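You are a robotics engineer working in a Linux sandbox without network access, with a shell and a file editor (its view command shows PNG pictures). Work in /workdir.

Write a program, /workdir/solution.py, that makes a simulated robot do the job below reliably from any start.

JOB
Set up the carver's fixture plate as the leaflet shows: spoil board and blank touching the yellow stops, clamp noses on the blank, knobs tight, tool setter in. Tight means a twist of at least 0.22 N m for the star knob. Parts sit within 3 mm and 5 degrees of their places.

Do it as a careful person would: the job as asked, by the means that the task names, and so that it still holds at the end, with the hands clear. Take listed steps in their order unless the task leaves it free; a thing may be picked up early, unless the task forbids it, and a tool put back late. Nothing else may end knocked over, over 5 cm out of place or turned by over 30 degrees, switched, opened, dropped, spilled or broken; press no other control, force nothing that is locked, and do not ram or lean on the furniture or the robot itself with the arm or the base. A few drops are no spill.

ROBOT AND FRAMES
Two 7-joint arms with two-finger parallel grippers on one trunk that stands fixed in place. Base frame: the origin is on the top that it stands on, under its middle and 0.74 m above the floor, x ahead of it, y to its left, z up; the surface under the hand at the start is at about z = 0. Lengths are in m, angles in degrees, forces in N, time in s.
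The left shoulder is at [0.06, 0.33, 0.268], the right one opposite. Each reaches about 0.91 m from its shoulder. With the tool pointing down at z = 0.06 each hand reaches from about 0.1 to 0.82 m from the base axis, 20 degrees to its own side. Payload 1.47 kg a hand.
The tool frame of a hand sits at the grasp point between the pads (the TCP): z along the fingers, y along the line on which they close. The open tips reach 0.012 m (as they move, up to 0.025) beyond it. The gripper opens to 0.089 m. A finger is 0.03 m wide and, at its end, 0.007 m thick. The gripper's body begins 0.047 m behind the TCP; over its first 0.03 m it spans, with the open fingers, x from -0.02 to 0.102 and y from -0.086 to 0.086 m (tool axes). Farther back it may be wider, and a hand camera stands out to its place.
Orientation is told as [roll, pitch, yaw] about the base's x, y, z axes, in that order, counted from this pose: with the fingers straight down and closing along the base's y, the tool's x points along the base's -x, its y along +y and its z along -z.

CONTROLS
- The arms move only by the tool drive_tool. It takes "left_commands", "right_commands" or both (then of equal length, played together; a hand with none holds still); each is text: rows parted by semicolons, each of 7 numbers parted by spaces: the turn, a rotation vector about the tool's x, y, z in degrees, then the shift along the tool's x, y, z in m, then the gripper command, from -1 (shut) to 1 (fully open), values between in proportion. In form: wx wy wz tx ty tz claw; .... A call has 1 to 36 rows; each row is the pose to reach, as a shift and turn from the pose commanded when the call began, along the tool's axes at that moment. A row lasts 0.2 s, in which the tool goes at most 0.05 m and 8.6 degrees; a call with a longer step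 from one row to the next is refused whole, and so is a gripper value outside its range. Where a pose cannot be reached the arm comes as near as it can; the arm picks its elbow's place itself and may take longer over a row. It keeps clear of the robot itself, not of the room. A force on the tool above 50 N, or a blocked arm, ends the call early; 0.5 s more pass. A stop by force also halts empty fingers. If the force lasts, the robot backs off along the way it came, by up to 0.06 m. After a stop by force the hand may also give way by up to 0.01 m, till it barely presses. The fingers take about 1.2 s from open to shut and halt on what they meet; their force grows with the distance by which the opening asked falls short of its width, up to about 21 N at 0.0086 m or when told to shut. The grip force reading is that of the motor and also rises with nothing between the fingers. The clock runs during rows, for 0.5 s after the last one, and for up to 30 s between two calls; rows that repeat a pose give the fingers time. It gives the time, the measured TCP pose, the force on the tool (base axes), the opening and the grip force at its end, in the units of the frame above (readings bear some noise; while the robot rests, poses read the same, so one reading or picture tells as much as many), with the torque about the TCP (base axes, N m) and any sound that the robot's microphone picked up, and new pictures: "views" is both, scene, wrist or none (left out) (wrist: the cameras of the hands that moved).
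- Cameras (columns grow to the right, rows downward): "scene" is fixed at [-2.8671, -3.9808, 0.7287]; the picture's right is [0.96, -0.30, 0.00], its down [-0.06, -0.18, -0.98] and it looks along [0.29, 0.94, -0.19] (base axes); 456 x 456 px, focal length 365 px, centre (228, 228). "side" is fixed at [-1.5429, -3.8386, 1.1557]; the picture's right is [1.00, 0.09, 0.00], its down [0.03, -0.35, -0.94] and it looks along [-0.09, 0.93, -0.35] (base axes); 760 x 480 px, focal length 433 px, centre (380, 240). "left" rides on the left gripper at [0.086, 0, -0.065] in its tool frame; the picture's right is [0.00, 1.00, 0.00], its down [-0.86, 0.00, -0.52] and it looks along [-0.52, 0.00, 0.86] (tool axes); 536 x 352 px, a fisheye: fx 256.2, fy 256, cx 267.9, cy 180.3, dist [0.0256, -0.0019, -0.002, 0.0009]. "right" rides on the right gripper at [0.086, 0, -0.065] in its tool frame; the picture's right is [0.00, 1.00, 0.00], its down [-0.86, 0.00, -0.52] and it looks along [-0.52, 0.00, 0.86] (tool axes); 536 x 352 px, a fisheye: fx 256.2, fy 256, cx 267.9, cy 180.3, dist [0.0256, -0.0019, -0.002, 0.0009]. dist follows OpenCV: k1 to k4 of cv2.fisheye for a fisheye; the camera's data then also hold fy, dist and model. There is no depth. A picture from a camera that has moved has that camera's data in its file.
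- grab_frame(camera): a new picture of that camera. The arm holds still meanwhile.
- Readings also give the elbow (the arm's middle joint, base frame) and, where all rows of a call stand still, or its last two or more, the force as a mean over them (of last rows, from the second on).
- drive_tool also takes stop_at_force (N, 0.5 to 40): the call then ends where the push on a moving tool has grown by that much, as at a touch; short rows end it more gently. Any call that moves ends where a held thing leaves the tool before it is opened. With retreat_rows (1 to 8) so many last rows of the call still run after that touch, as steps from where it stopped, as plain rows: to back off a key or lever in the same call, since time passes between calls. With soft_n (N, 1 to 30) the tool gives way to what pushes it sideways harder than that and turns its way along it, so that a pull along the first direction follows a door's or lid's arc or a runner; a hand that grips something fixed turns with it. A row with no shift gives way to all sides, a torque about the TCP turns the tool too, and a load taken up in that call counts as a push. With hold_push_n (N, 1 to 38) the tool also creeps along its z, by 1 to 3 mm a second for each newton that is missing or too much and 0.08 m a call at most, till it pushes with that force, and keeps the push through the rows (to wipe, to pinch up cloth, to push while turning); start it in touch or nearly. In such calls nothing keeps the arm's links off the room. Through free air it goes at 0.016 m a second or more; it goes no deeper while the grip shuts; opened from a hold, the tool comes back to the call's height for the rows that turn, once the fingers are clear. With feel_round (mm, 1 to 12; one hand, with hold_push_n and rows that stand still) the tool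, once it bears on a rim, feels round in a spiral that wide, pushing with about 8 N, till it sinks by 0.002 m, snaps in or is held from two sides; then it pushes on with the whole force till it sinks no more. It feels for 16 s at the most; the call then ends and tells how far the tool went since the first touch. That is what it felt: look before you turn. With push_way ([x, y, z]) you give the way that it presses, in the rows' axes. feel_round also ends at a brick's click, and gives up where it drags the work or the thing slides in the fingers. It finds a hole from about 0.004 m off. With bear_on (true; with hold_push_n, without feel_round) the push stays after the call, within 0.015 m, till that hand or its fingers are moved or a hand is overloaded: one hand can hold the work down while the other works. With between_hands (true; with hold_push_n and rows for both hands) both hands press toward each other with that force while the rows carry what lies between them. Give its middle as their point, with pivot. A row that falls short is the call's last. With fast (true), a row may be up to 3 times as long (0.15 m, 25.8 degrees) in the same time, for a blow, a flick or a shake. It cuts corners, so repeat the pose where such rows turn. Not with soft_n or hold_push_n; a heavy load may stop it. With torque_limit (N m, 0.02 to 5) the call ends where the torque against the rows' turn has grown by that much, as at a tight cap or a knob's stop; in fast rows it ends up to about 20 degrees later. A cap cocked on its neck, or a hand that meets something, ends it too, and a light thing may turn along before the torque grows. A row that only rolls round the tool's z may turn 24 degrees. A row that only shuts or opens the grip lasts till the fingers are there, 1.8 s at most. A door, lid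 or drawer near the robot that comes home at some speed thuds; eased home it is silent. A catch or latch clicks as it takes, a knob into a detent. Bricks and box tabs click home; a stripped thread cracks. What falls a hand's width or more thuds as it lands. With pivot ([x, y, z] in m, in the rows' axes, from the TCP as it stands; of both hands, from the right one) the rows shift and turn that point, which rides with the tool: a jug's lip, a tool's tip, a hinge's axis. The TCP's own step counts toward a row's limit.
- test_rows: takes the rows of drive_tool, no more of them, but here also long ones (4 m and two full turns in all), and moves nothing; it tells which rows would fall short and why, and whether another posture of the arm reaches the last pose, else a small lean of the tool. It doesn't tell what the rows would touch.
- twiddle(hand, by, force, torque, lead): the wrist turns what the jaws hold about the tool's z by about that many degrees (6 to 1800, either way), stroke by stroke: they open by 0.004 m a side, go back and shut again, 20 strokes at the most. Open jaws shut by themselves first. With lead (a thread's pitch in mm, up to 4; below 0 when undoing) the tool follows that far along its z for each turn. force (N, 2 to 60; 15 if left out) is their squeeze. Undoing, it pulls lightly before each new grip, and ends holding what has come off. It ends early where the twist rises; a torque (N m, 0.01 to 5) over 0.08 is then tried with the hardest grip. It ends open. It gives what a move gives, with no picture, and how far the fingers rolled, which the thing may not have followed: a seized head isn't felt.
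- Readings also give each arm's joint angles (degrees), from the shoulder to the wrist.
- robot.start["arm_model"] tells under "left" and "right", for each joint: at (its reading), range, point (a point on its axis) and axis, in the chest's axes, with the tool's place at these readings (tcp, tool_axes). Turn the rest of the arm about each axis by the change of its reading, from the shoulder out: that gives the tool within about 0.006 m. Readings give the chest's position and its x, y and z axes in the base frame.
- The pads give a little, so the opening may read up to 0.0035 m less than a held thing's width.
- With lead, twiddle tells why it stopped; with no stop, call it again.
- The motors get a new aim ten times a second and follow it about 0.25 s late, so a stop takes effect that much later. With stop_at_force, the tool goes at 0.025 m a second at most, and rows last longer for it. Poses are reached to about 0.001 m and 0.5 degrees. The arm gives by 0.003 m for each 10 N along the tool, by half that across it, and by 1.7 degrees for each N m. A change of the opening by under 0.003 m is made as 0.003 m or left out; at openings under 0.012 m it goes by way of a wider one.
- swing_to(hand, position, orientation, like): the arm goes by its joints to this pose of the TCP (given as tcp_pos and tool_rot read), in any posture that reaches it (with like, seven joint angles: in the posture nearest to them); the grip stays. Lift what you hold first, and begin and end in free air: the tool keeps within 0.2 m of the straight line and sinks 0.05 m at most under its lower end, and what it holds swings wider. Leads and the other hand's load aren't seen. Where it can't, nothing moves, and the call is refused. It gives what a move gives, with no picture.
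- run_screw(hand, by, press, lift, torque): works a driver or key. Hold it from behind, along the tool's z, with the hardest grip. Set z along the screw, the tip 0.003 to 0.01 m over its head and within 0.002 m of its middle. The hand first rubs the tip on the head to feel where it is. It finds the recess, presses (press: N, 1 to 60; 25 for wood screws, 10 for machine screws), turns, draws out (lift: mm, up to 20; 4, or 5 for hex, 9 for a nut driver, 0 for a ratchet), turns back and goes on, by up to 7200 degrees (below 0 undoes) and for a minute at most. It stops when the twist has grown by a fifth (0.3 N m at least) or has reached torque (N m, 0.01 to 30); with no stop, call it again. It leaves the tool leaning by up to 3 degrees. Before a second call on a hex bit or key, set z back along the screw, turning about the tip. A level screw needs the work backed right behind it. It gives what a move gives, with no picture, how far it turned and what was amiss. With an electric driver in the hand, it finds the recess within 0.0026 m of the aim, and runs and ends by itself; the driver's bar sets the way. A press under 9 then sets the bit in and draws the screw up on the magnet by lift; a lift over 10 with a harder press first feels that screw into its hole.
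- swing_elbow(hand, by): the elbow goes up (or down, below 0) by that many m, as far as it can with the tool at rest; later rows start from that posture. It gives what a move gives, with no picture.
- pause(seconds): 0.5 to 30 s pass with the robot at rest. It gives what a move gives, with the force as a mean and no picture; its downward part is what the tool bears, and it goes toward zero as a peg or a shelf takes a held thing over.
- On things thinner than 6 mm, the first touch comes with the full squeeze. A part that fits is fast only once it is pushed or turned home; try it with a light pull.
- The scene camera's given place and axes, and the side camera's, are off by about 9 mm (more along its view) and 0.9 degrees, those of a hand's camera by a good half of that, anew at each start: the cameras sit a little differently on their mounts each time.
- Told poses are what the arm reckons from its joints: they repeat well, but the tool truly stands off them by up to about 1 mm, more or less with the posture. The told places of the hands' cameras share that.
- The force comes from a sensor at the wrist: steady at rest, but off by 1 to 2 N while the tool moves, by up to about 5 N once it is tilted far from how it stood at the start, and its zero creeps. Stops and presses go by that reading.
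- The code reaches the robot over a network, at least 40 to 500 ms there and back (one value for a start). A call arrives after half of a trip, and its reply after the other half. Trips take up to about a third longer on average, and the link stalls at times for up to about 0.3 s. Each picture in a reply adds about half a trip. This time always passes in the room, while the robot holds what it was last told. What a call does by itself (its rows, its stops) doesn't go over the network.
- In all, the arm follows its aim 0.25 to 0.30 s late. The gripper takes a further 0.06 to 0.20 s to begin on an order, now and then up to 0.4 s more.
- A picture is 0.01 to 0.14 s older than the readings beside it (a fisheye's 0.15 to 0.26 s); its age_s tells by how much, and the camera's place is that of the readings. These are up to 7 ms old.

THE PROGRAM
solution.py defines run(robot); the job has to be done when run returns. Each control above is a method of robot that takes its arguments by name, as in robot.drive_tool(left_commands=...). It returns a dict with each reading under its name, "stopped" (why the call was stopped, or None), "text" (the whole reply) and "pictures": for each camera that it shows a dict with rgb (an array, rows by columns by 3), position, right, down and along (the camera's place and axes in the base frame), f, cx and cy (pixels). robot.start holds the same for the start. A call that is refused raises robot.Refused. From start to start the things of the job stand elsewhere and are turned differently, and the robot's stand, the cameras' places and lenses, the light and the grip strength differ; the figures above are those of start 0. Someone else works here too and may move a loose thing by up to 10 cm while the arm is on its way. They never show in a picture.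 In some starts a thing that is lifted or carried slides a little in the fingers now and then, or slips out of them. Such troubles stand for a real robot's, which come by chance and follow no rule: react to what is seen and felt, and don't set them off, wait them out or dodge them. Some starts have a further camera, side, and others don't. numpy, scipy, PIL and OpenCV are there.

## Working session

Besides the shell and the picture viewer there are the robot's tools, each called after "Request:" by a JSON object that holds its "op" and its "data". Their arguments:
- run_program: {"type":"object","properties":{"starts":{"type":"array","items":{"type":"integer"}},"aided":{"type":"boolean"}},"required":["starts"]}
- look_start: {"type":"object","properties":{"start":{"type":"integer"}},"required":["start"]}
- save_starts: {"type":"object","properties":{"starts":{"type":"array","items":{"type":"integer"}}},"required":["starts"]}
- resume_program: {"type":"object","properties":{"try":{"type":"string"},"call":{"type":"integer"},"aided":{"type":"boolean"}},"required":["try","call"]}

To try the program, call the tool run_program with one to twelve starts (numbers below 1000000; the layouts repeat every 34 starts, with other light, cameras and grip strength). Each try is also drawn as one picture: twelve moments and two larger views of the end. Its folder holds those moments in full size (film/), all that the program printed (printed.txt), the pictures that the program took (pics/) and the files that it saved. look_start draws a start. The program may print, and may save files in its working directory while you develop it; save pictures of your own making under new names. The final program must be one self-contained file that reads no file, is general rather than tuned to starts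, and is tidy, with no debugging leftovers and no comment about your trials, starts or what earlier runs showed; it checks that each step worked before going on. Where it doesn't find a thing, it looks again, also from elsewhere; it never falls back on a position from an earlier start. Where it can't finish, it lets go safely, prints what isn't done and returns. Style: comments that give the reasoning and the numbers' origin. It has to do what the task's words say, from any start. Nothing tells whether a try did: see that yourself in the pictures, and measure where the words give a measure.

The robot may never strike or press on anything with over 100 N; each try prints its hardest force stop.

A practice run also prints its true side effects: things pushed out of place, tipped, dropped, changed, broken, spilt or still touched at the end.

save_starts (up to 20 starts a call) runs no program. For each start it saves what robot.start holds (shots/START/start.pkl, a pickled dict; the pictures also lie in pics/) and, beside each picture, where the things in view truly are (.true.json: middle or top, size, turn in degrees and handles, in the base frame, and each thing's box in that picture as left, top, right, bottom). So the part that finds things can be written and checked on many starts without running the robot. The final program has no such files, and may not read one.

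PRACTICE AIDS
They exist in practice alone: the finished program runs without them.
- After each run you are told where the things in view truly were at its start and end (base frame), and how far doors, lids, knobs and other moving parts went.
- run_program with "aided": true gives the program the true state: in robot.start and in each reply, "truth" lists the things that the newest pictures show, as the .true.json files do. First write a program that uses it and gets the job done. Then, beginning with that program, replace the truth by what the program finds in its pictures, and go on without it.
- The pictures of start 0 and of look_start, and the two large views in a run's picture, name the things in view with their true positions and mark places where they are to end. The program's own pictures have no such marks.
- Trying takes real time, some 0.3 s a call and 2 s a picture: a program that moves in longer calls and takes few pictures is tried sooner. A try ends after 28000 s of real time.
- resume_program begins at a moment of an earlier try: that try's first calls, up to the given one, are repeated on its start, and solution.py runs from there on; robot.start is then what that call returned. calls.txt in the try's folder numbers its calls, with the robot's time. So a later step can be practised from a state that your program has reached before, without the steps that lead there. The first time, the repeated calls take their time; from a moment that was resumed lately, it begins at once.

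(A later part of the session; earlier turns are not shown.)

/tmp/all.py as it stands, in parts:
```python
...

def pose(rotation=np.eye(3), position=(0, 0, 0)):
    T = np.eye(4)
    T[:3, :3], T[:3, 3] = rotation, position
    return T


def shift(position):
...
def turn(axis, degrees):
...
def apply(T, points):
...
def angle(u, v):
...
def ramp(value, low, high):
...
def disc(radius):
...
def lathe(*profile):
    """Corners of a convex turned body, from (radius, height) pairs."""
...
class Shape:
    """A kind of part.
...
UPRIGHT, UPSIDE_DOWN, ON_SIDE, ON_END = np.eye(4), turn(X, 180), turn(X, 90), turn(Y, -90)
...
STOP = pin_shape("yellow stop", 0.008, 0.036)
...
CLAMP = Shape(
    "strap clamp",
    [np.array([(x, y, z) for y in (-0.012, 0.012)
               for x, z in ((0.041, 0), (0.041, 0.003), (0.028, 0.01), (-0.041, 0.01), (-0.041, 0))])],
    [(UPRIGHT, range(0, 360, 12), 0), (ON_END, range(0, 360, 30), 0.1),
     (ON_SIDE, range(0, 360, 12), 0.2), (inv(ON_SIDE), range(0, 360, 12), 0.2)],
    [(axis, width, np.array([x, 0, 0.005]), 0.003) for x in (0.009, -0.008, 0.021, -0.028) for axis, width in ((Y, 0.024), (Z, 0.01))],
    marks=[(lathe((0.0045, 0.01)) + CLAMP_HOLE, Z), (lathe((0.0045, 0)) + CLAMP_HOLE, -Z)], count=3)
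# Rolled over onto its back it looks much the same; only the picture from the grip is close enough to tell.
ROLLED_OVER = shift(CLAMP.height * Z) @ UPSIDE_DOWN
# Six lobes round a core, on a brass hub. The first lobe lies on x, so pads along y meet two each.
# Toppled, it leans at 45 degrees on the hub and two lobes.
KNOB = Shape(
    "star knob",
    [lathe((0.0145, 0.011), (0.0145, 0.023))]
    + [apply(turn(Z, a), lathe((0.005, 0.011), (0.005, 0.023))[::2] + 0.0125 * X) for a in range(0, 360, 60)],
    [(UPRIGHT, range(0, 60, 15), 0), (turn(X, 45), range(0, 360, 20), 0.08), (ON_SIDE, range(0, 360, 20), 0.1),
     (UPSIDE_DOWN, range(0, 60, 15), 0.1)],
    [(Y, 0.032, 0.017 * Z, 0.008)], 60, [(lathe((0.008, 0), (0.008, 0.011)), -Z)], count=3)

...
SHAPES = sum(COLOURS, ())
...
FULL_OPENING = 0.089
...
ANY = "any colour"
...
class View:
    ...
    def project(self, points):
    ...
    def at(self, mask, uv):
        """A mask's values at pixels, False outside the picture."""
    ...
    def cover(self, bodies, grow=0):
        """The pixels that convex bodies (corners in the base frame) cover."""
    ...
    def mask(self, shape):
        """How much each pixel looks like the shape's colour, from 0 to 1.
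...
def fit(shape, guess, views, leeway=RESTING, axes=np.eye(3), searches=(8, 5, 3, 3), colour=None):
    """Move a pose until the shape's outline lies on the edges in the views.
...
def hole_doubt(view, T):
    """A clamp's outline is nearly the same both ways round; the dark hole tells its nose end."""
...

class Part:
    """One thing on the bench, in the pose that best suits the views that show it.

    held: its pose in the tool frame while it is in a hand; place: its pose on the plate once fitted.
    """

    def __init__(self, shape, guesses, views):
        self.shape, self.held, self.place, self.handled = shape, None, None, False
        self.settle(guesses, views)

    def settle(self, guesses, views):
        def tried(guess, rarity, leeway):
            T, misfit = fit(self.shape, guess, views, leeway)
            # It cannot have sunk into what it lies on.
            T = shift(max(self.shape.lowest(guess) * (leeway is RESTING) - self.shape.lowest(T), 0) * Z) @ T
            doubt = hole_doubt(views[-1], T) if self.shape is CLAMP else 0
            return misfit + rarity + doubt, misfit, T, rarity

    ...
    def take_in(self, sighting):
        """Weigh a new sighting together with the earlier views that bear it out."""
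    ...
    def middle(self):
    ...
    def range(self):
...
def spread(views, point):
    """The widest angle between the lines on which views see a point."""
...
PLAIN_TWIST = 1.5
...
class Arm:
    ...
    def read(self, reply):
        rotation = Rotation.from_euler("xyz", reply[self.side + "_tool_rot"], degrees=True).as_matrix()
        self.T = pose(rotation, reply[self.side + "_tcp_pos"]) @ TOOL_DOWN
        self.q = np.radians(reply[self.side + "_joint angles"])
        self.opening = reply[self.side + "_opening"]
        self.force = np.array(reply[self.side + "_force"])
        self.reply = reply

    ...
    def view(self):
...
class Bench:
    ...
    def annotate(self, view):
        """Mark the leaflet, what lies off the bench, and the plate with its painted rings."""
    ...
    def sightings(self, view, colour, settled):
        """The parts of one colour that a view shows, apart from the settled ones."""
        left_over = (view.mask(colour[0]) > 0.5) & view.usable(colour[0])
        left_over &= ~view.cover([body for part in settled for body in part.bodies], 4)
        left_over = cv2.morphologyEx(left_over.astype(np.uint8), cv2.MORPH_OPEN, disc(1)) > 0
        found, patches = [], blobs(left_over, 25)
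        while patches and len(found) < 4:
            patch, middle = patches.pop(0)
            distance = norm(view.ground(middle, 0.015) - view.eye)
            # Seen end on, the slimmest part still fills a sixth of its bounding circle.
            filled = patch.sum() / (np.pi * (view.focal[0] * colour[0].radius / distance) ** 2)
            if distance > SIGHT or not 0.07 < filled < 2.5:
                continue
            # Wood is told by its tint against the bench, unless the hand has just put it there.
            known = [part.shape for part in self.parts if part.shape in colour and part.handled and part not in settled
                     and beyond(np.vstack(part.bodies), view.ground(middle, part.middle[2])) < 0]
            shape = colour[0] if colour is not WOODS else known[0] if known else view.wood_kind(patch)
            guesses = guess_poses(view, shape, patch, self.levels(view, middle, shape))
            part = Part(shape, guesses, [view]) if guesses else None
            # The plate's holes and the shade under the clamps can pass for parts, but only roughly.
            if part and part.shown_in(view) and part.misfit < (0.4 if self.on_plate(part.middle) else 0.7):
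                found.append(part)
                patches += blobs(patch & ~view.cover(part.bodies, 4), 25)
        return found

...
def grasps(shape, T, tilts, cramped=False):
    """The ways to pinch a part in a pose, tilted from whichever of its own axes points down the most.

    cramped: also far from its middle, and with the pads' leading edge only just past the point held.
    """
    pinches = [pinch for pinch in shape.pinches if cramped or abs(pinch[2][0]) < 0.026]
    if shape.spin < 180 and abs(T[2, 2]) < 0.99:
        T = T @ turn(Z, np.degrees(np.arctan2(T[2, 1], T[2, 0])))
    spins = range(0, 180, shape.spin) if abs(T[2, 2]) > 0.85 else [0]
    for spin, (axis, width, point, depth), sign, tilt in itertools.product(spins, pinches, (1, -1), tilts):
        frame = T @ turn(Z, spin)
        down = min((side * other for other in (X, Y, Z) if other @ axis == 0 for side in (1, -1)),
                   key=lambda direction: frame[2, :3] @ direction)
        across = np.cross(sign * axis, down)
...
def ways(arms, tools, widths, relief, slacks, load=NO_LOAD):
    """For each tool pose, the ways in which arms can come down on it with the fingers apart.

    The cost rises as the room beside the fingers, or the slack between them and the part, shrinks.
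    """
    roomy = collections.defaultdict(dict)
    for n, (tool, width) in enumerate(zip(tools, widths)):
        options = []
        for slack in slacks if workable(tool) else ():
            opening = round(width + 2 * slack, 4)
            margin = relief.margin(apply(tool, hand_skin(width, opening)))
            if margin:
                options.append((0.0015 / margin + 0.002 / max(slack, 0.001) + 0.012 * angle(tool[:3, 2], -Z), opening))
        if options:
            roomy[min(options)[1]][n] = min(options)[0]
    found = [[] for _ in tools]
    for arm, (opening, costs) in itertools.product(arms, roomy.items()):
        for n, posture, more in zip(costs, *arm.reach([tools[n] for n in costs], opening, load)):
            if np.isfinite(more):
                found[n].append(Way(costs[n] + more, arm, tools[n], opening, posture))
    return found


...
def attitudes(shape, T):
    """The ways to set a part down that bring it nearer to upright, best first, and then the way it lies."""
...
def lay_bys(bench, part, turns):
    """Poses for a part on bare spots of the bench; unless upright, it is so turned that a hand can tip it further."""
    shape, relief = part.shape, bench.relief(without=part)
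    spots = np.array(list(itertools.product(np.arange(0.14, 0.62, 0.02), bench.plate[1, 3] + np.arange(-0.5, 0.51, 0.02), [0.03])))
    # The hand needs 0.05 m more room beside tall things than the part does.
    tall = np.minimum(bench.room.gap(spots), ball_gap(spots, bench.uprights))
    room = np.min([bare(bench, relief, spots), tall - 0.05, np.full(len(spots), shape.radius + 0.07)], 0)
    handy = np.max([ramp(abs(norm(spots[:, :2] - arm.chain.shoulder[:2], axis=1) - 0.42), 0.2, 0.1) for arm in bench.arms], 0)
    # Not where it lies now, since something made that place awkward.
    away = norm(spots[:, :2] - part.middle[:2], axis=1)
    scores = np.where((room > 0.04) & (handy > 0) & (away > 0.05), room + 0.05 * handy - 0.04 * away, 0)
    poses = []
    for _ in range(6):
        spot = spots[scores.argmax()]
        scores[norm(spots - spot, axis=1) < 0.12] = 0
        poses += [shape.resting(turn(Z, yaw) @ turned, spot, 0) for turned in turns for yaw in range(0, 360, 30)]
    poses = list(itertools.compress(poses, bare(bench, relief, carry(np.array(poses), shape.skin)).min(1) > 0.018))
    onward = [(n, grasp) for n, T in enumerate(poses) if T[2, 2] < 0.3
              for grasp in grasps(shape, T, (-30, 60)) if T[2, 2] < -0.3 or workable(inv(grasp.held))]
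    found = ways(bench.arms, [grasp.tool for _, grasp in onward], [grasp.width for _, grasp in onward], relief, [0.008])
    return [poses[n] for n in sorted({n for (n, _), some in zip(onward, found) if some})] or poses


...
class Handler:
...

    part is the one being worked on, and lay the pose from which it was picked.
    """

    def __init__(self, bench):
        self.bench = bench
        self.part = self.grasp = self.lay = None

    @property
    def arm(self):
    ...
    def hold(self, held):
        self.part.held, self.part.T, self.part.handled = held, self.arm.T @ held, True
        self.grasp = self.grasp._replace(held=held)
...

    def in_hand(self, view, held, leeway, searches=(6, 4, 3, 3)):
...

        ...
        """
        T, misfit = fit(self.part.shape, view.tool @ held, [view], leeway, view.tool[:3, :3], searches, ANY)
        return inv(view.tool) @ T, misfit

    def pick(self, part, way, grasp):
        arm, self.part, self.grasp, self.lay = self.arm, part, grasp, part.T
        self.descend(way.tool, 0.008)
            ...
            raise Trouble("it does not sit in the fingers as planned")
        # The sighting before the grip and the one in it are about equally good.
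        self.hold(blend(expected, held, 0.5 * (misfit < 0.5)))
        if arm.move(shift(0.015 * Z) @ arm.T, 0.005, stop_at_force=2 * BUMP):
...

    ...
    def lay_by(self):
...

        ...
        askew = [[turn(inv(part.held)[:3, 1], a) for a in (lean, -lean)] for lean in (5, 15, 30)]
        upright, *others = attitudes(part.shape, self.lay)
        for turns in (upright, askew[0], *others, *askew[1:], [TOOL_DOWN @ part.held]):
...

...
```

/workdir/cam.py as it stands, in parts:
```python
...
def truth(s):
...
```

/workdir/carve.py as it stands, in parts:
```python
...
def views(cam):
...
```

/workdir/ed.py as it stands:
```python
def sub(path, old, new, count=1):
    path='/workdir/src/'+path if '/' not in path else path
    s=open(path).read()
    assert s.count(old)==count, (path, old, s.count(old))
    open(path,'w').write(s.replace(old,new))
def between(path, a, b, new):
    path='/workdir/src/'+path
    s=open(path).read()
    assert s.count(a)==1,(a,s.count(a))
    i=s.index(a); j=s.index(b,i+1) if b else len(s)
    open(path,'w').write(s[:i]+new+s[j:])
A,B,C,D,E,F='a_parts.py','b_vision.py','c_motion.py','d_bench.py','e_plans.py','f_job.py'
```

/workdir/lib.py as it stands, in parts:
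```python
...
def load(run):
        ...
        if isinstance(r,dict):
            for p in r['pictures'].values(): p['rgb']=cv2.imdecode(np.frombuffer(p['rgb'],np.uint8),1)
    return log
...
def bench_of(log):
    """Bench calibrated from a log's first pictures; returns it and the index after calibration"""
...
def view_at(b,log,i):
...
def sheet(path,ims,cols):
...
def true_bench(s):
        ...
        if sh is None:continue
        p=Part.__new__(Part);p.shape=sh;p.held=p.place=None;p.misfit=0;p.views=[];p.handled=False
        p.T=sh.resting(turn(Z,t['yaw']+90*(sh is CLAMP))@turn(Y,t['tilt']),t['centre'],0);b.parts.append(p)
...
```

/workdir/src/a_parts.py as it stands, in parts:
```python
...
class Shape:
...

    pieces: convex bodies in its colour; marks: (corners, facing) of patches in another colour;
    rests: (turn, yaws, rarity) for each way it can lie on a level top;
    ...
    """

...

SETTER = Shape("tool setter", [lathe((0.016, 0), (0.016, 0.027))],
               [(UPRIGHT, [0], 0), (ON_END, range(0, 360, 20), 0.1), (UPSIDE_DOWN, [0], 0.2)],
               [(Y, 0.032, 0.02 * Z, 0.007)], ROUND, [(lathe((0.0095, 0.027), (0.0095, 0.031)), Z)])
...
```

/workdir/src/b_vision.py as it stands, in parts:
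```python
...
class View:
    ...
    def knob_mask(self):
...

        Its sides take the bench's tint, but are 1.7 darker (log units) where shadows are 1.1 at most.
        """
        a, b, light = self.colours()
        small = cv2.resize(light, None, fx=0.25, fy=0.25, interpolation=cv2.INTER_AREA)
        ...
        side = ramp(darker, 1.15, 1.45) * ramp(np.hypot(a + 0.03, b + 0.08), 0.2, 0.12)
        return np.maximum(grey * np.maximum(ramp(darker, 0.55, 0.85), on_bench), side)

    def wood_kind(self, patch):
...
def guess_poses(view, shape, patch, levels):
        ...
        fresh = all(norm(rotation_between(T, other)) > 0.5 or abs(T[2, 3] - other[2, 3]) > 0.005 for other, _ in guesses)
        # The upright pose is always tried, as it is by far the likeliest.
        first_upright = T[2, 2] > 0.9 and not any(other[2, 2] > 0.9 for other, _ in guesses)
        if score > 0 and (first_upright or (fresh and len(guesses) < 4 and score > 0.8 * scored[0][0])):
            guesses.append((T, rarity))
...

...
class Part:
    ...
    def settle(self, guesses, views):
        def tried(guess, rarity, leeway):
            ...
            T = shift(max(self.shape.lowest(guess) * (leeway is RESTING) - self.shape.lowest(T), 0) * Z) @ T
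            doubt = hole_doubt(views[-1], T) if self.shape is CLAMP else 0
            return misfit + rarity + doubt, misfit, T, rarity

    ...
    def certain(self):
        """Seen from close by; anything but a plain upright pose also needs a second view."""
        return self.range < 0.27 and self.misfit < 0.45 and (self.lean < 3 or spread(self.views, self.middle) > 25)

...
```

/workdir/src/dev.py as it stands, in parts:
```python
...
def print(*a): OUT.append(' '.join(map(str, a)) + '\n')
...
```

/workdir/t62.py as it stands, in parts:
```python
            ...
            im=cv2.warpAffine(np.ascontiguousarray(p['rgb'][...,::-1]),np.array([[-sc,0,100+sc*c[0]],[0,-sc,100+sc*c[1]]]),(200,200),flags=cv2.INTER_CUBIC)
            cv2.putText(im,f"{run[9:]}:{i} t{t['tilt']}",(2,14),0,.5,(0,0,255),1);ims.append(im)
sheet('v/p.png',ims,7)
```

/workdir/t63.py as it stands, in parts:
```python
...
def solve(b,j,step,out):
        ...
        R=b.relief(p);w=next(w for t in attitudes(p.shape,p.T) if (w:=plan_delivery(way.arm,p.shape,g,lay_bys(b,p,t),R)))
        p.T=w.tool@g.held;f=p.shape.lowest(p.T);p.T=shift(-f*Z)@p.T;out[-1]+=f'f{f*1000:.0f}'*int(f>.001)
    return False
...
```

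```bash
cd /workdir && export OMP_NUM_THREADS=1 && python3 - <<'EOF'
from ed import *
sub(A,'''# Toppled, it leans at 45 degrees on the hub and two lobes.
KNOB''','''# Toppled, it stands on one lobe or two, or leans at 52 degrees on two and the hub.
KNOB_HUB = lathe((0.008, 0), (0.008, 0.011))
KNOB''')
sub(A,'''    [(UPRIGHT, range(0, 60, 15), 0), (turn(X, 45), range(0, 360, 20), 0.08), (ON_SIDE, range(0, 360, 20), 0.1),
     (UPSIDE_DOWN, range(0, 60, 15), 0.1)],
    [(Y, 0.032, 0.017 * Z, 0.008)], 60, [(lathe((0.008, 0), (0.008, 0.011)), -Z)], count=3)''',
'''    [(UPRIGHT, range(0, 60, 15), 0), (UPSIDE_DOWN, range(0, 60, 15), 0.1)]
    + [(toppled, range(0, 360, 20), 0.1) for toppled in (ON_END, ON_SIDE, turn(X, 52))],
    [(Y, 0.032, 0.017 * Z, 0.008), (Z, 0.023, 0.0115 * Z, 0.008)], 60, [(KNOB_HUB, -Z)], count=3)''')
sub(A,'''for axis, width in ((Y, 0.024), (Z, 0.01))],
''','''for axis, width in ((Y, 0.024), (Z, 0.01))]
    + [(X, 0.082, 0.005 * Z, 0.004)],
''')
sub(B,'''class Part:
    """One thing''','''def hub_side(views, T):
    """On its side, a knob's star looks the same both ways round; the hub, as yellow as a stop, tells which it is."""
    def brass(T):
        return sum(view.mask(STOP)[view.cover([apply(T, KNOB_HUB)])].sum() for view in views)

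    return max(T, T @ shift(0.034 * Z) @ UPSIDE_DOWN, key=brass) if abs(T[2, 2]) < 0.3 else T


class Part:
    """One thing''')
sub(B,'''            return misfit + rarity + doubt, misfit, T, rarity''','''            return misfit + rarity + doubt, misfit, hub_side(views, T) if self.shape is KNOB else T, rarity''')
sub(B,'''    held: its pose in the tool frame while it is in a hand; place: its pose on the plate once fitted.
''','''    held: its pose in the tool frame while it is in a hand; place: its pose on the plate once fitted;
    picked: the poses from which it has been picked up so far.
''')
sub(B,'self.shape, self.held, self.place, self.handled = shape, None, None, False','self.shape, self.held, self.place, self.picked = shape, None, None, []')
sub(D,'part.shape in colour and part.handled and','part.shape in colour and part.picked and')
sub(E,'''    cramped: also far from its middle, and with the pads' leading edge only just past the point held.
    """
    pinches = [pinch for pinch in shape.pinches if cramped or abs(pinch[2][0]) < 0.026]''','''    cramped: also far from its middle or by its ends, and with the pads' leading edge only just past the point held.
    """
    pinches = [pinch for pinch in shape.pinches if cramped or (abs(pinch[2][0]) < 0.026 and pinch[1] < 0.06)]''')
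sub(E,'''            opening = round(width + 2 * slack, 4)
''','''            opening = min(round(width + 2 * slack, 4), FULL_OPENING)
''')
sub(E,'''    # Not where it lies now, since something made that place awkward.
    away = norm(spots[:, :2] - part.middle[:2], axis=1)
''','''    # Not where it lies or has lain, since something made those places awkward.
    away = cdist(spots, [apply(T, shape.middle) for T in (part.T, *part.picked)]).min(1)
''')
sub(E,'''    return [poses[n] for n in sorted({n for (n, _), some in zip(onward, found) if some})] or poses''',
'''    plain = {n for (n, _), some in zip(onward, found) for way in some if abs(way.posture[2]) < PLAIN_TWIST}
    return [poses[n] for n in sorted(plain)] or poses''')
sub(F,'''    part is the one being worked on, and lay the pose from which it was picked.
''','''    part is the one being worked on. Grasps are planned as if a knob were round; spun is the turn
    about its axis from that to where its lobes really are.
''')
sub(F,'self.part = self.grasp = self.lay = None','self.part = self.grasp = self.spun = None')
sub(F,'self.part.held, self.part.T, self.part.handled = held, self.arm.T @ held, True','self.part.held, self.part.T = held, self.arm.T @ held')
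sub(F,'''view.tool @ held, [view], leeway, view.tool[:3, :3], searches, ANY)
        return inv(view.tool) @ T, misfit''','''view.tool @ held @ self.spun, [view], leeway, view.tool[:3, :3], searches, ANY)
        return inv(view.tool) @ T @ inv(self.spun), misfit''')
sub(F,'arm, self.part, self.grasp, self.lay = self.arm, part, grasp, part.T','arm, self.part, self.grasp, self.spun = self.arm, part, grasp, inv(way.tool @ grasp.held) @ part.T')
sub(F,'''        # The sighting before the grip and the one in it are about equally good.
''','''        part.picked.append(part.T)
        # The sighting before the grip and the one in it are about equally good.
''')
sub(F,'attitudes(part.shape, self.lay)','attitudes(part.shape, part.picked[-1])')
s=open('lib.py').read().replace('p.handled=False','p.picked=[]');open('lib.py','w').write(s)
s=open('t63.py').read().replace("        p.T=w.tool@g.held;f=","        p.picked.append(p.T);p.T=w.tool@g.held;f=");open('t63.py','w').write(s)
EOF
grep -n "handled\|self.lay\b" src/*.py
cat > t66.py <<'EOF'
# toppled parts in logged pictures: sighting vs truth. python3 t66.py name run...
from lib import *
import lib;lib.dev=lambda *a:None
for run in sys.argv[2:]:
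    log=load(run);b,pics=bench_of(log);shape=[s for s in SHAPES if sys.argv[1] in s.name][0];last=None
    for i in pics:
        r=log[i][2];side=next(iter(r['pictures']));p=r['pictures'][side]
        if r[side+'_tcp_pos'][2]<.07:continue
        ts=[t for t in r.get('truth',[]) if sys.argv[1] in t['name'] and t.get('tilt',0)>10 and t['centre'][2]<.045 and norm(np.subtract(t['centre'],p['position']))<.27]
        if not ts:continue
        v=view_at(b,log,i);b.annotate(v)
        for t in ts:
            if not v.at(v.clear,v.project(np.array(t['centre']))):continue
            c=[x for x in b.sightings(v,(shape,),[]) if norm(x.middle-t['centre'])<.03]
            if not c:print(run,i,'MISSED',t['tilt'],t['centre']);continue
            x=c[0];one=f'{norm(x.middle-t["centre"])*1000:.1f} lean {x.lean:.0f}/{t["tilt"]} m{x.misfit:.2f}'
            if last is not None and norm(last.middle-x.middle)<.02:last.take_in(x)
            else:last=x
            x=last;bad=norm(x.middle-t["centre"])>.004 or abs(x.lean-t['tilt'])>10
            print(run[9:],i,one,'| joint',f'{norm(x.middle-t["centre"])*1000:.1f} lean {x.lean:.0f} m{x.misfit:.2f} n{len(x.views)}',x.certain,'BAD'*int(bad))
EOF
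timeout 550 python3 t66.py knob 026_start5 026_start33 > a1.txt 2>&1 & timeout 550 python3 t66.py knob 026_start6 026_start4 > a2.txt 2>&1; wait; cat a1.txt a2.txt | awk '{n++} /BAD|MISS|Err/{print} END{print n}'
```

```text
5 638 1.5 lean 90/90 m0.36 | joint 5.0 lean 0 m0.55 n3 False BAD
5 708 8.2 lean 52/90 m0.34 | joint 8.2 lean 52 m0.34 n1 False BAD
5 738 8.3 lean 0/90 m0.52 | joint 8.3 lean 0 m0.52 n1 False BAD
026_start5 815 MISSED 180 [0.501, -0.157, 0.012]
026_start5 871 MISSED 180 [0.519, -0.159, 0.012]
33 580 0.8 lean 180/180 m0.45 | joint 28.6 lean 0 m0.59 n2 False BAD
33 582 8.9 lean 0/180 m0.18 | joint 8.9 lean 0 m0.18 n1 True BAD
33 584 8.9 lean 0/180 m0.16 | joint 8.9 lean 0 m0.17 n2 True BAD
026_start33 586 MISSED 180 [0.137, -0.309, 0.012]
33 588 2.0 lean 180/180 m0.44 | joint 1.5 lean 2 m0.22 n3 True BAD
026_start33 590 MISSED 180 [0.137, -0.309, 0.012]
026_start33 592 MISSED 180 [0.137, -0.309, 0.012]
026_start33 596 MISSED 180 [0.137, -0.309, 0.012]
026_start33 598 MISSED 180 [0.137, -0.309, 0.012]
026_start33 604 MISSED 180 [0.137, -0.309, 0.012]
33 608 9.3 lean 0/180 m0.25 | joint 9.0 lean 0 m0.19 n3 True BAD
33 610 9.1 lean 0/180 m0.24 | joint 8.9 lean 0 m0.19 n3 True BAD
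026_start33 615 MISSED 180 [0.137, -0.309, 0.012]
026_start33 617 MISSED 180 [0.137, -0.309, 0.012]
33 619 9.2 lean 0/180 m0.17 | joint 9.0 lean 0 m0.17 n3 True BAD
33 621 9.0 lean 0/180 m0.17 | joint 8.9 lean 0 m0.17 n3 True BAD
026_start33 623 MISSED 180 [0.137, -0.309, 0.012]
026_start33 625 MISSED 180 [0.137, -0.309, 0.012]
026_start33 637 MISSED 180 [0.47, -0.012, 0.012]
026_start33 648 MISSED 180 [0.47, -0.012, 0.012]
026_start33 661 MISSED 180 [0.47, -0.012, 0.012]
026_start33 663 MISSED 180 [0.47, -0.012, 0.012]
026_start33 665 MISSED 180 [0.47, -0.012, 0.012]
6 561 5.0 lean 0/52 m0.33 | joint 5.0 lean 0 m0.33 n1 True BAD
6 571 4.9 lean 0/52 m0.29 | joint 4.9 lean 0 m0.31 n2 True BAD
026_start6 640 MISSED 90 [0.164, -0.265, 0.016]
124
```

```bash
cd /workdir && export OMP_NUM_THREADS=1 && cat > t67.py <<'EOF'
from lib import *
import lib;lib.dev=lambda *a:None
ims=[]
for run,idx in (('026_start33',[637,648,661,586,582,608,590]),('026_start5',[815,871,708,738]),('026_start6',[561,571,640])):
    log=load(run);b,pics=bench_of(log)
    for i in idx:
        r=log[i][2];v=view_at(b,log,i);b.annotate(v)
        t=min([t for t in r['truth'] if 'knob' in t['name'] and t['tilt']>10],key=lambda t:norm(v.project(np.array(t['centre']))-v.centre))
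        c=v.project(np.array(t['centre']));sc=2.5;M=np.array([[-sc,0,100+sc*c[0]],[0,-sc,100+sc*c[1]]])
        m=np.dstack([v.mask(KNOB),v.mask(STOP),~v.clear*.5])*255
        a=cv2.warpAffine(np.ascontiguousarray(v.rgb[...,::-1]),M,(200,200),flags=cv2.INTER_CUBIC);cv2.putText(a,f"{run[9:]}:{i} t{t['tilt']}",(2,14),0,.5,(0,0,255),1)
        ims.append(np.vstack([a,cv2.warpAffine(m.astype(np.uint8),M,(200,200))]))
sheet('v/p.png',ims,7)
EOF
python3 t67.py
```

```text
(no output)
```

View /workdir/v/p.png

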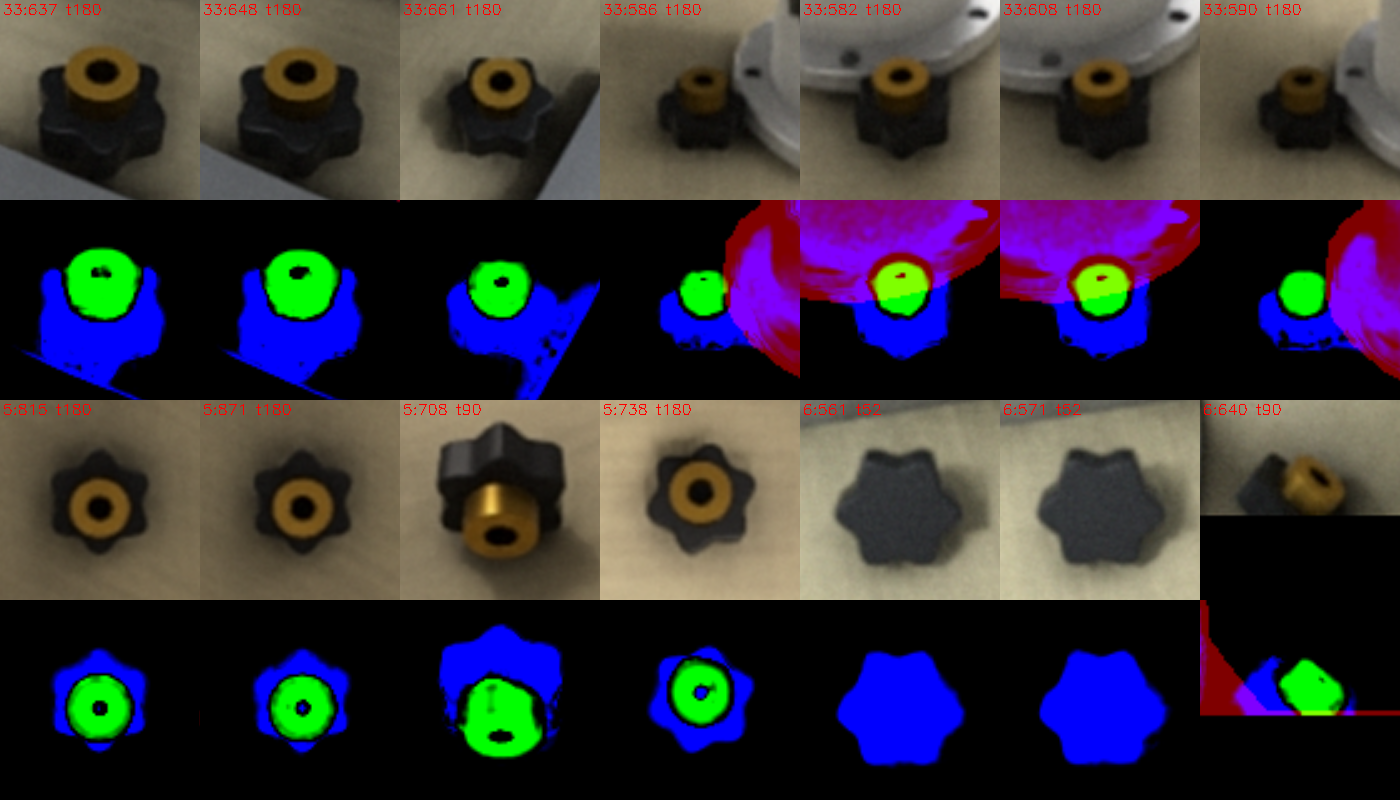

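```bash
cd /workdir && export OMP_NUM_THREADS=1 && cp -r src /tmp/src_prev && python3 - <<'EOF'
from ed import *
sub(A,"60, [(KNOB_HUB, -Z)], count=3)","60, [(KNOB_HUB, 0 * Z)], count=3)")
sub(A,"pieces: convex bodies in its colour; marks: (corners, facing) of patches in another colour;","pieces: convex bodies in its colour; marks: bodies in another colour, each with the side from which it hides the pieces;")
sub(B,'''        Its sides take the bench's tint, but are 1.7 darker (log units) where shadows are 1.1 at most.
''','''        Its sides take the bench's tint, but are 1.7 darker (log units) where shadows are 1.1 at most.
        Toppled, it shows its hub, as yellow as a stop; the star is taken to go on behind that.
''')
sub(B,'''        return np.maximum(grey * np.maximum(ramp(darker, 0.55, 0.85), on_bench), side)
''','''        star = np.maximum(grey * np.maximum(ramp(darker, 0.55, 0.85), on_bench), side)
        closed = cv2.morphologyEx(star, cv2.MORPH_CLOSE, np.ones((41, 41), np.uint8))
        return np.maximum(star, np.minimum(closed, cv2.dilate(self.mask(STOP), disc(3))))
''')
between(B,'def hub_side(views, T):','class Part:','''def hub_doubt(view, T):
    """A knob's star looks the same from both sides; the share of it on which the hub is amiss tells them apart."""
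    star, hub = view.cover([apply(T, piece) for piece in KNOB.pieces]), view.cover([apply(T, KNOB_HUB)])
    behind = apply(inv(T), view.eye)[2] > KNOB_HUB[:, 2].max()
    return (abs(view.mask(STOP) - (hub & ~(star & behind))) * (star | hub) * view.clear).sum() / max((star | hub).sum(), 1)


''')
sub(B,'''            doubt = hole_doubt(views[-1], T) if self.shape is CLAMP else 0
            return misfit + rarity + doubt, misfit, hub_side(views, T) if self.shape is KNOB else T, rarity''',
'''            if self.shape is KNOB and abs(T[2, 2]) < 0.3:
                T = min(T, T @ HUB_REVERSED, key=lambda T: sum(hub_doubt(view, T) for view in views))
            doubt = {CLAMP: hole_doubt, KNOB: hub_doubt}.get(self.shape, lambda view, T: 0)(views[-1], T)
            return misfit + rarity + doubt, misfit, T, rarity''')
sub(A,'''
SETTER = Shape(''','''HUB_REVERSED = shift((KNOB.height + 0.011) * Z) @ UPSIDE_DOWN

SETTER = Shape(''')
sub(B,'''"""Seen from close by; anything but a plain upright pose also needs a second view."""
        return self.range < 0.27 and self.misfit < 0.45 and (self.lean < 3 or spread(self.views, self.middle) > 25)''',
'''"""Seen from close by; anything but an upright pose that suits well also needs a second view."""
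        plain = self.lean < 3 and self.misfit < 0.28
        return self.range < 0.27 and self.misfit < 0.45 and (plain or spread(self.views, self.middle) > 25)''')
EOF
timeout 550 python3 t66.py knob 026_start5 026_start33 > a1.txt 2>&1 & timeout 550 python3 t66.py knob 026_start6 026_start4 025_start1 025_start3 > a2.txt 2>&1; wait; cat a1.txt a2.txt | awk '{n++} /BAD|MISS|Err/{print} END{print n}'
```

```text
5 738 8.2 lean 0/90 m0.49 | joint 8.2 lean 0 m0.49 n1 False BAD
5 742 6.2 lean 0/180 m0.53 | joint 6.2 lean 0 m0.53 n1 False BAD
33 578 11.2 lean 0/180 m0.46 | joint 11.2 lean 0 m0.46 n1 False BAD
33 580 12.4 lean 0/180 m0.41 | joint 12.2 lean 0 m0.50 n2 False BAD
33 619 1.1 lean 180/180 m0.11 | joint 1.0 lean 2 m0.18 n3 True BAD
33 641 5.7 lean 0/180 m0.52 | joint 5.8 lean 0 m0.51 n1 False BAD
33 643 8.8 lean 90/180 m0.67 | joint 0.5 lean 1 m0.47 n2 False BAD
33 645 8.9 lean 90/180 m0.67 | joint 8.8 lean 90 m0.72 n3 False BAD
026_start33 654 MISSED 180 [0.47, -0.012, 0.012]
33 661 16.5 lean 0/180 m0.66 | joint 16.6 lean 0 m0.67 n1 False BAD
33 663 16.4 lean 0/180 m0.68 | joint 16.5 lean 0 m0.65 n2 False BAD
33 665 5.7 lean 0/180 m0.59 | joint 16.7 lean 0 m0.78 n3 False BAD
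33 667 3.5 lean 52/180 m0.53 | joint 3.3 lean 18 m0.65 n2 False BAD
33 669 4.4 lean 52/180 m0.52 | joint 3.5 lean 52 m0.64 n3 False BAD
33 671 4.6 lean 52/180 m0.53 | joint 3.5 lean 52 m0.52 n3 False BAD
6 561 5.0 lean 0/52 m0.33 | joint 5.0 lean 0 m0.33 n1 False BAD
6 571 4.9 lean 0/52 m0.29 | joint 4.9 lean 0 m0.31 n2 False BAD
6 574 4.8 lean 0/52 m0.31 | joint 4.8 lean 0 m0.32 n3 False BAD
026_start6 576 MISSED 52 [0.279, 0.009, 0.014]
026_start6 591 MISSED 52 [0.28, 0.009, 0.014]
026_start6 640 MISSED 90 [0.164, -0.265, 0.016]
1 462 3.8 lean 0/180 m0.34 | joint 3.8 lean 0 m0.34 n1 False BAD
1 465 12.0 lean 0/180 m0.46 | joint 11.9 lean 0 m0.47 n1 False BAD
3 569 3.7 lean 0/180 m0.25 | joint 1.1 lean 1 m0.55 n3 False BAD
3 585 5.8 lean 0/180 m0.25 | joint 5.8 lean 0 m0.25 n1 True BAD
3 587 5.9 lean 0/180 m0.24 | joint 5.8 lean 0 m0.25 n2 True BAD
167
```

```bash
cd /workdir && export OMP_NUM_THREADS=1 && cat > t67.py <<'EOF'
from lib import *
import lib;lib.dev=lambda *a:None
ims=[]
for run,idx in (('026_start33',[578,641,667]),('026_start5',[742]),('026_start6',[574,576]),('025_start1',[462,465]),('025_start3',[569,585])):
    log=load(run);b,pics=bench_of(log)
    for i in idx:
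        r=log[i][2];v=view_at(b,log,i);b.annotate(v)
        t=min([t for t in r['truth'] if 'knob' in t['name'] and t['tilt']>10],key=lambda t:norm(v.project(np.array(t['centre']))-v.centre))
        c=v.project(np.array(t['centre']));sc=2.5;M=np.array([[-sc,0,100+sc*c[0]],[0,-sc,100+sc*c[1]]])
        m=np.dstack([v.mask(KNOB),v.mask(STOP),~v.clear*.5])*255
        a=cv2.warpAffine(np.ascontiguousarray(v.rgb[...,::-1]),M,(200,200),flags=cv2.INTER_CUBIC);cv2.putText(a,f"{run[9:]}:{i} t{t['tilt']}",(2,14),0,.5,(0,0,255),1)
        ims.append(np.vstack([a,cv2.warpAffine(m.astype(np.uint8),M,(200,200))]))
        for x in [x for x in b.sightings(v,(KNOB,),[]) if norm(x.middle-t['centre'])<.03]:
            print(run,i,[(round(angle(T[:3,2],Z)),round(fit(KNOB,T,[v])[1],2),round(float(hub_doubt(v,T)),2)) for T,_ in x.guesses])
sheet('v/p.png',ims,5)
EOF
python3 t67.py
```

```text
026_start33 578 [(0, np.float64(0.45), 0.26), (0, np.float64(0.45), 0.26), (52, np.float64(0.41), 0.49), (52, np.float64(0.73), 0.48)]
026_start33 641 [(0, np.float64(0.51), 0.24), (90, np.float64(0.62), 0.24), (90, np.float64(0.64), 0.25), (90, np.float64(0.64), 0.24)]
026_start33 641 [(90, np.float64(0.69), 0.19), (90, np.float64(0.63), 0.19), (90, np.float64(0.73), 0.21), (90, np.float64(0.73), 0.21)]
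026_start33 667 [(52, np.float64(0.53), 0.26), (0, np.float64(0.59), 0.27), (0, np.float64(0.57), 0.27), (52, np.float64(0.86), 0.27)]
026_start5 742 [(0, np.float64(0.53), 0.24), (90, np.float64(0.51), 0.24), (90, np.float64(0.52), 0.24), (90, np.float64(0.66), 0.26), (90, np.float64(0.67), 0.27)]
026_start6 574 [(0, np.float64(0.31), 0.0), (0, np.float64(0.31), 0.0), (52, np.float64(0.46), 0.02), (180, np.float64(0.45), 0.33)]
025_start1 462 [(0, np.float64(0.34), 0.26), (90, np.float64(0.7), 0.26), (90, np.float64(0.69), 0.29), (52, np.float64(0.64), 0.38), (52, np.float64(0.69), 0.33)]
025_start1 465 [(0, np.float64(0.47), 0.24), (52, np.float64(0.58), 0.43), (52, np.float64(0.58), 0.38)]
025_start3 569 [(0, np.float64(0.25), 0.25), (90, np.float64(0.61), 0.31), (90, np.float64(0.61), 0.31), (90, np.float64(0.65), 0.3), (90, np.float64(0.65), 0.3)]
025_start3 585 [(0, np.float64(0.25), 0.24), (90, np.float64(0.55), 0.27), (90, np.float64(0.55), 0.27), (90, np.float64(0.57), 0.28), (90, np.float64(0.57), 0.28)]
```

View /workdir/v/p.png

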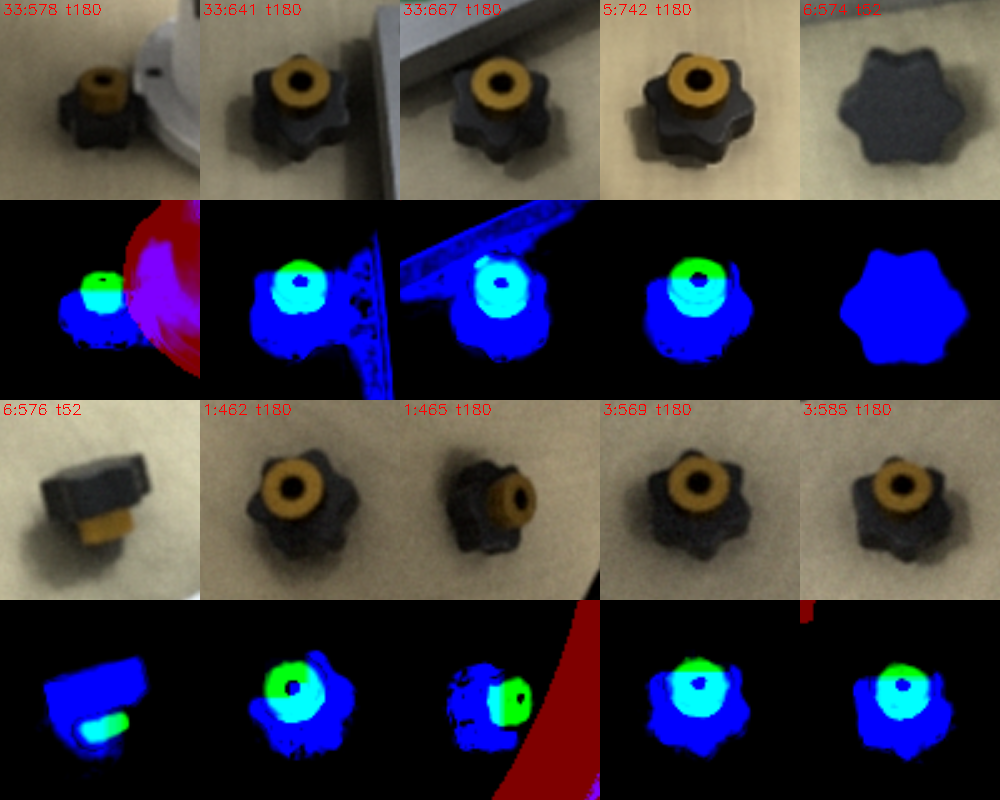

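```bash
cd /workdir && export OMP_NUM_THREADS=1 && python3 - <<'EOF'
from ed import *
sub(B,'''        # The upright pose is always tried, as it is by far the likeliest.
        first_upright = T[2, 2] > 0.9 and not any(other[2, 2] > 0.9 for other, _ in guesses)
        if score > 0 and (first_upright or (fresh and len(guesses) < 4 and score > 0.8 * scored[0][0])):''',
'''        # The best of each way to rest is tried too, and the upright pose always, as it is by far the likeliest.
        first = all(norm(T[2, :3] - other[2, :3]) > 0.1 for other, _ in guesses)
        least = 0.8 * (T[2, 2] < 0.9) if first else 0.8 if fresh and len(guesses) < 4 else 1
        if score > max(least * scored[0][0], 0):''')
sub(B,'''            doubt = {CLAMP: hole_doubt, KNOB: hub_doubt}.get(self.shape, lambda view, T: 0)(views[-1], T)
''','''            doubt = hole_doubt(views[-1], T) if self.shape is CLAMP else 0
''')
sub(B,'''            if self.shape is KNOB and abs(T[2, 2]) < 0.3:
                T = min(T, T @ HUB_REVERSED, key=lambda T: sum(hub_doubt(view, T) for view in views))
            doubt = hole_doubt(views[-1], T) if self.shape is CLAMP else 0
''','''            doubt = hole_doubt(views[-1], T) if self.shape is CLAMP else 0
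            if self.shape is KNOB:
                both = (T, T @ HUB_REVERSED) if abs(T[2, 2]) < 0.3 else (T,)
                doubt, T = min(((np.mean([hub_doubt(view, T) for view in views]), T) for T in both), key=lambda pair: pair[0])
''')
EOF
timeout 550 python3 t66.py knob 026_start5 026_start33 > a1.txt 2>&1 & timeout 550 python3 t66.py knob 026_start6 026_start4 025_start1 025_start3 > a2.txt 2>&1; wait; cat a1.txt a2.txt | awk '{n++} /BAD|MISS|Err/{print} END{print n}'; grep "^6 5[6-9]\|^6 6[0-2]" a2.txt
```

```text
5 738 8.2 lean 0/90 m0.49 | joint 8.2 lean 0 m0.49 n1 False BAD
33 578 11.2 lean 0/180 m0.46 | joint 11.2 lean 0 m0.46 n1 False BAD
33 661 16.5 lean 0/180 m0.66 | joint 16.6 lean 0 m0.67 n1 False BAD
33 663 16.4 lean 0/180 m0.68 | joint 16.5 lean 0 m0.65 n2 False BAD
6 561 5.0 lean 0/52 m0.33 | joint 5.0 lean 0 m0.33 n1 False BAD
6 571 4.9 lean 0/52 m0.29 | joint 4.9 lean 0 m0.31 n2 False BAD
6 574 4.8 lean 0/52 m0.31 | joint 4.8 lean 0 m0.32 n3 False BAD
026_start6 576 MISSED 52 [0.279, 0.009, 0.014]
026_start6 591 MISSED 52 [0.28, 0.009, 0.014]
026_start6 640 MISSED 90 [0.164, -0.265, 0.016]
1 465 12.0 lean 0/180 m0.46 | joint 11.9 lean 0 m0.47 n1 False BAD
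3 569 1.5 lean 180/180 m0.28 | joint 5.1 lean 180 m0.53 n3 False BAD
3 576 0.9 lean 180/180 m0.22 | joint 6.0 lean 180 m0.51 n3 False BAD
3 583 1.1 lean 180/180 m0.33 | joint 6.0 lean 180 m0.53 n3 False BAD
3 585 0.7 lean 180/180 m0.25 | joint 6.0 lean 180 m0.53 n3 False BAD
3 587 0.8 lean 180/180 m0.22 | joint 6.0 lean 180 m0.54 n3 False BAD
3 594 0.7 lean 180/180 m0.35 | joint 8.0 lean 180 m0.52 n3 False BAD
3 596 1.0 lean 180/180 m0.39 | joint 8.0 lean 180 m0.53 n3 False BAD
3 598 0.8 lean 180/180 m0.22 | joint 8.0 lean 180 m0.51 n3 False BAD
3 600 0.8 lean 180/180 m0.27 | joint 8.0 lean 180 m0.51 n3 False BAD
3 602 0.9 lean 180/180 m0.25 | joint 8.1 lean 180 m0.51 n3 False BAD
167
6 561 5.0 lean 0/52 m0.33 | joint 5.0 lean 0 m0.33 n1 False BAD
6 571 4.9 lean 0/52 m0.29 | joint 4.9 lean 0 m0.31 n2 False BAD
6 574 4.8 lean 0/52 m0.31 | joint 4.8 lean 0 m0.32 n3 False BAD
6 586 0.7 lean 52/52 m0.17 | joint 0.6 lean 52 m0.13 n3 False 
6 589 5.0 lean 0/52 m0.31 | joint 0.5 lean 52 m0.13 n3 False 
6 601 4.8 lean 0/52 m0.32 | joint 0.7 lean 52 m0.14 n3 False 
6 604 5.1 lean 0/52 m0.32 | joint 0.6 lean 52 m0.15 n3 False 
6 606 0.9 lean 52/52 m0.20 | joint 0.9 lean 52 m0.17 n3 True 
6 616 4.8 lean 0/52 m0.30 | joint 0.4 lean 52 m0.16 n3 False 
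6 619 0.8 lean 52/52 m0.17 | joint 1.0 lean 52 m0.17 n3 True 
```

```bash
cd /workdir; for f in t1[1-9].py t2*.py t3*.py t4*.py t5*.py t6[01].py; do echo "$f: $(grep -m1 '^#' $f | cut -c1-110)"; done | grep '#'
```

```text
t2.py: # which pose fits the pictures better
t25.py: # in-hand crops side by side: python3 t25.py run:i ...
t26.py: # collect in-hand cases
t30.py: # drive_tool calls that fell short: what does the reply say
t33.py: # parts list after each digest: python3 t33.py run shapename from to
t34.py: # masks: python3 t34.py run SHAPE calls...
t35.py: # knob colour stats + fits with truth, all close views of loose knobs
t37.py: # detail of planner dry run for one layout
t39.py: # why a part cannot be reached: python3 t39.py layout name x y
t42.py: # features of swings: ok / off / refused
t48.py: # replay a run's calls through the present program: python3 t48.py run upto ; stops at first divergence or at 
t51.py: # stops' tilt and boards over time
t52.py: # per call detail of the pushes: python3 t52.py run
```

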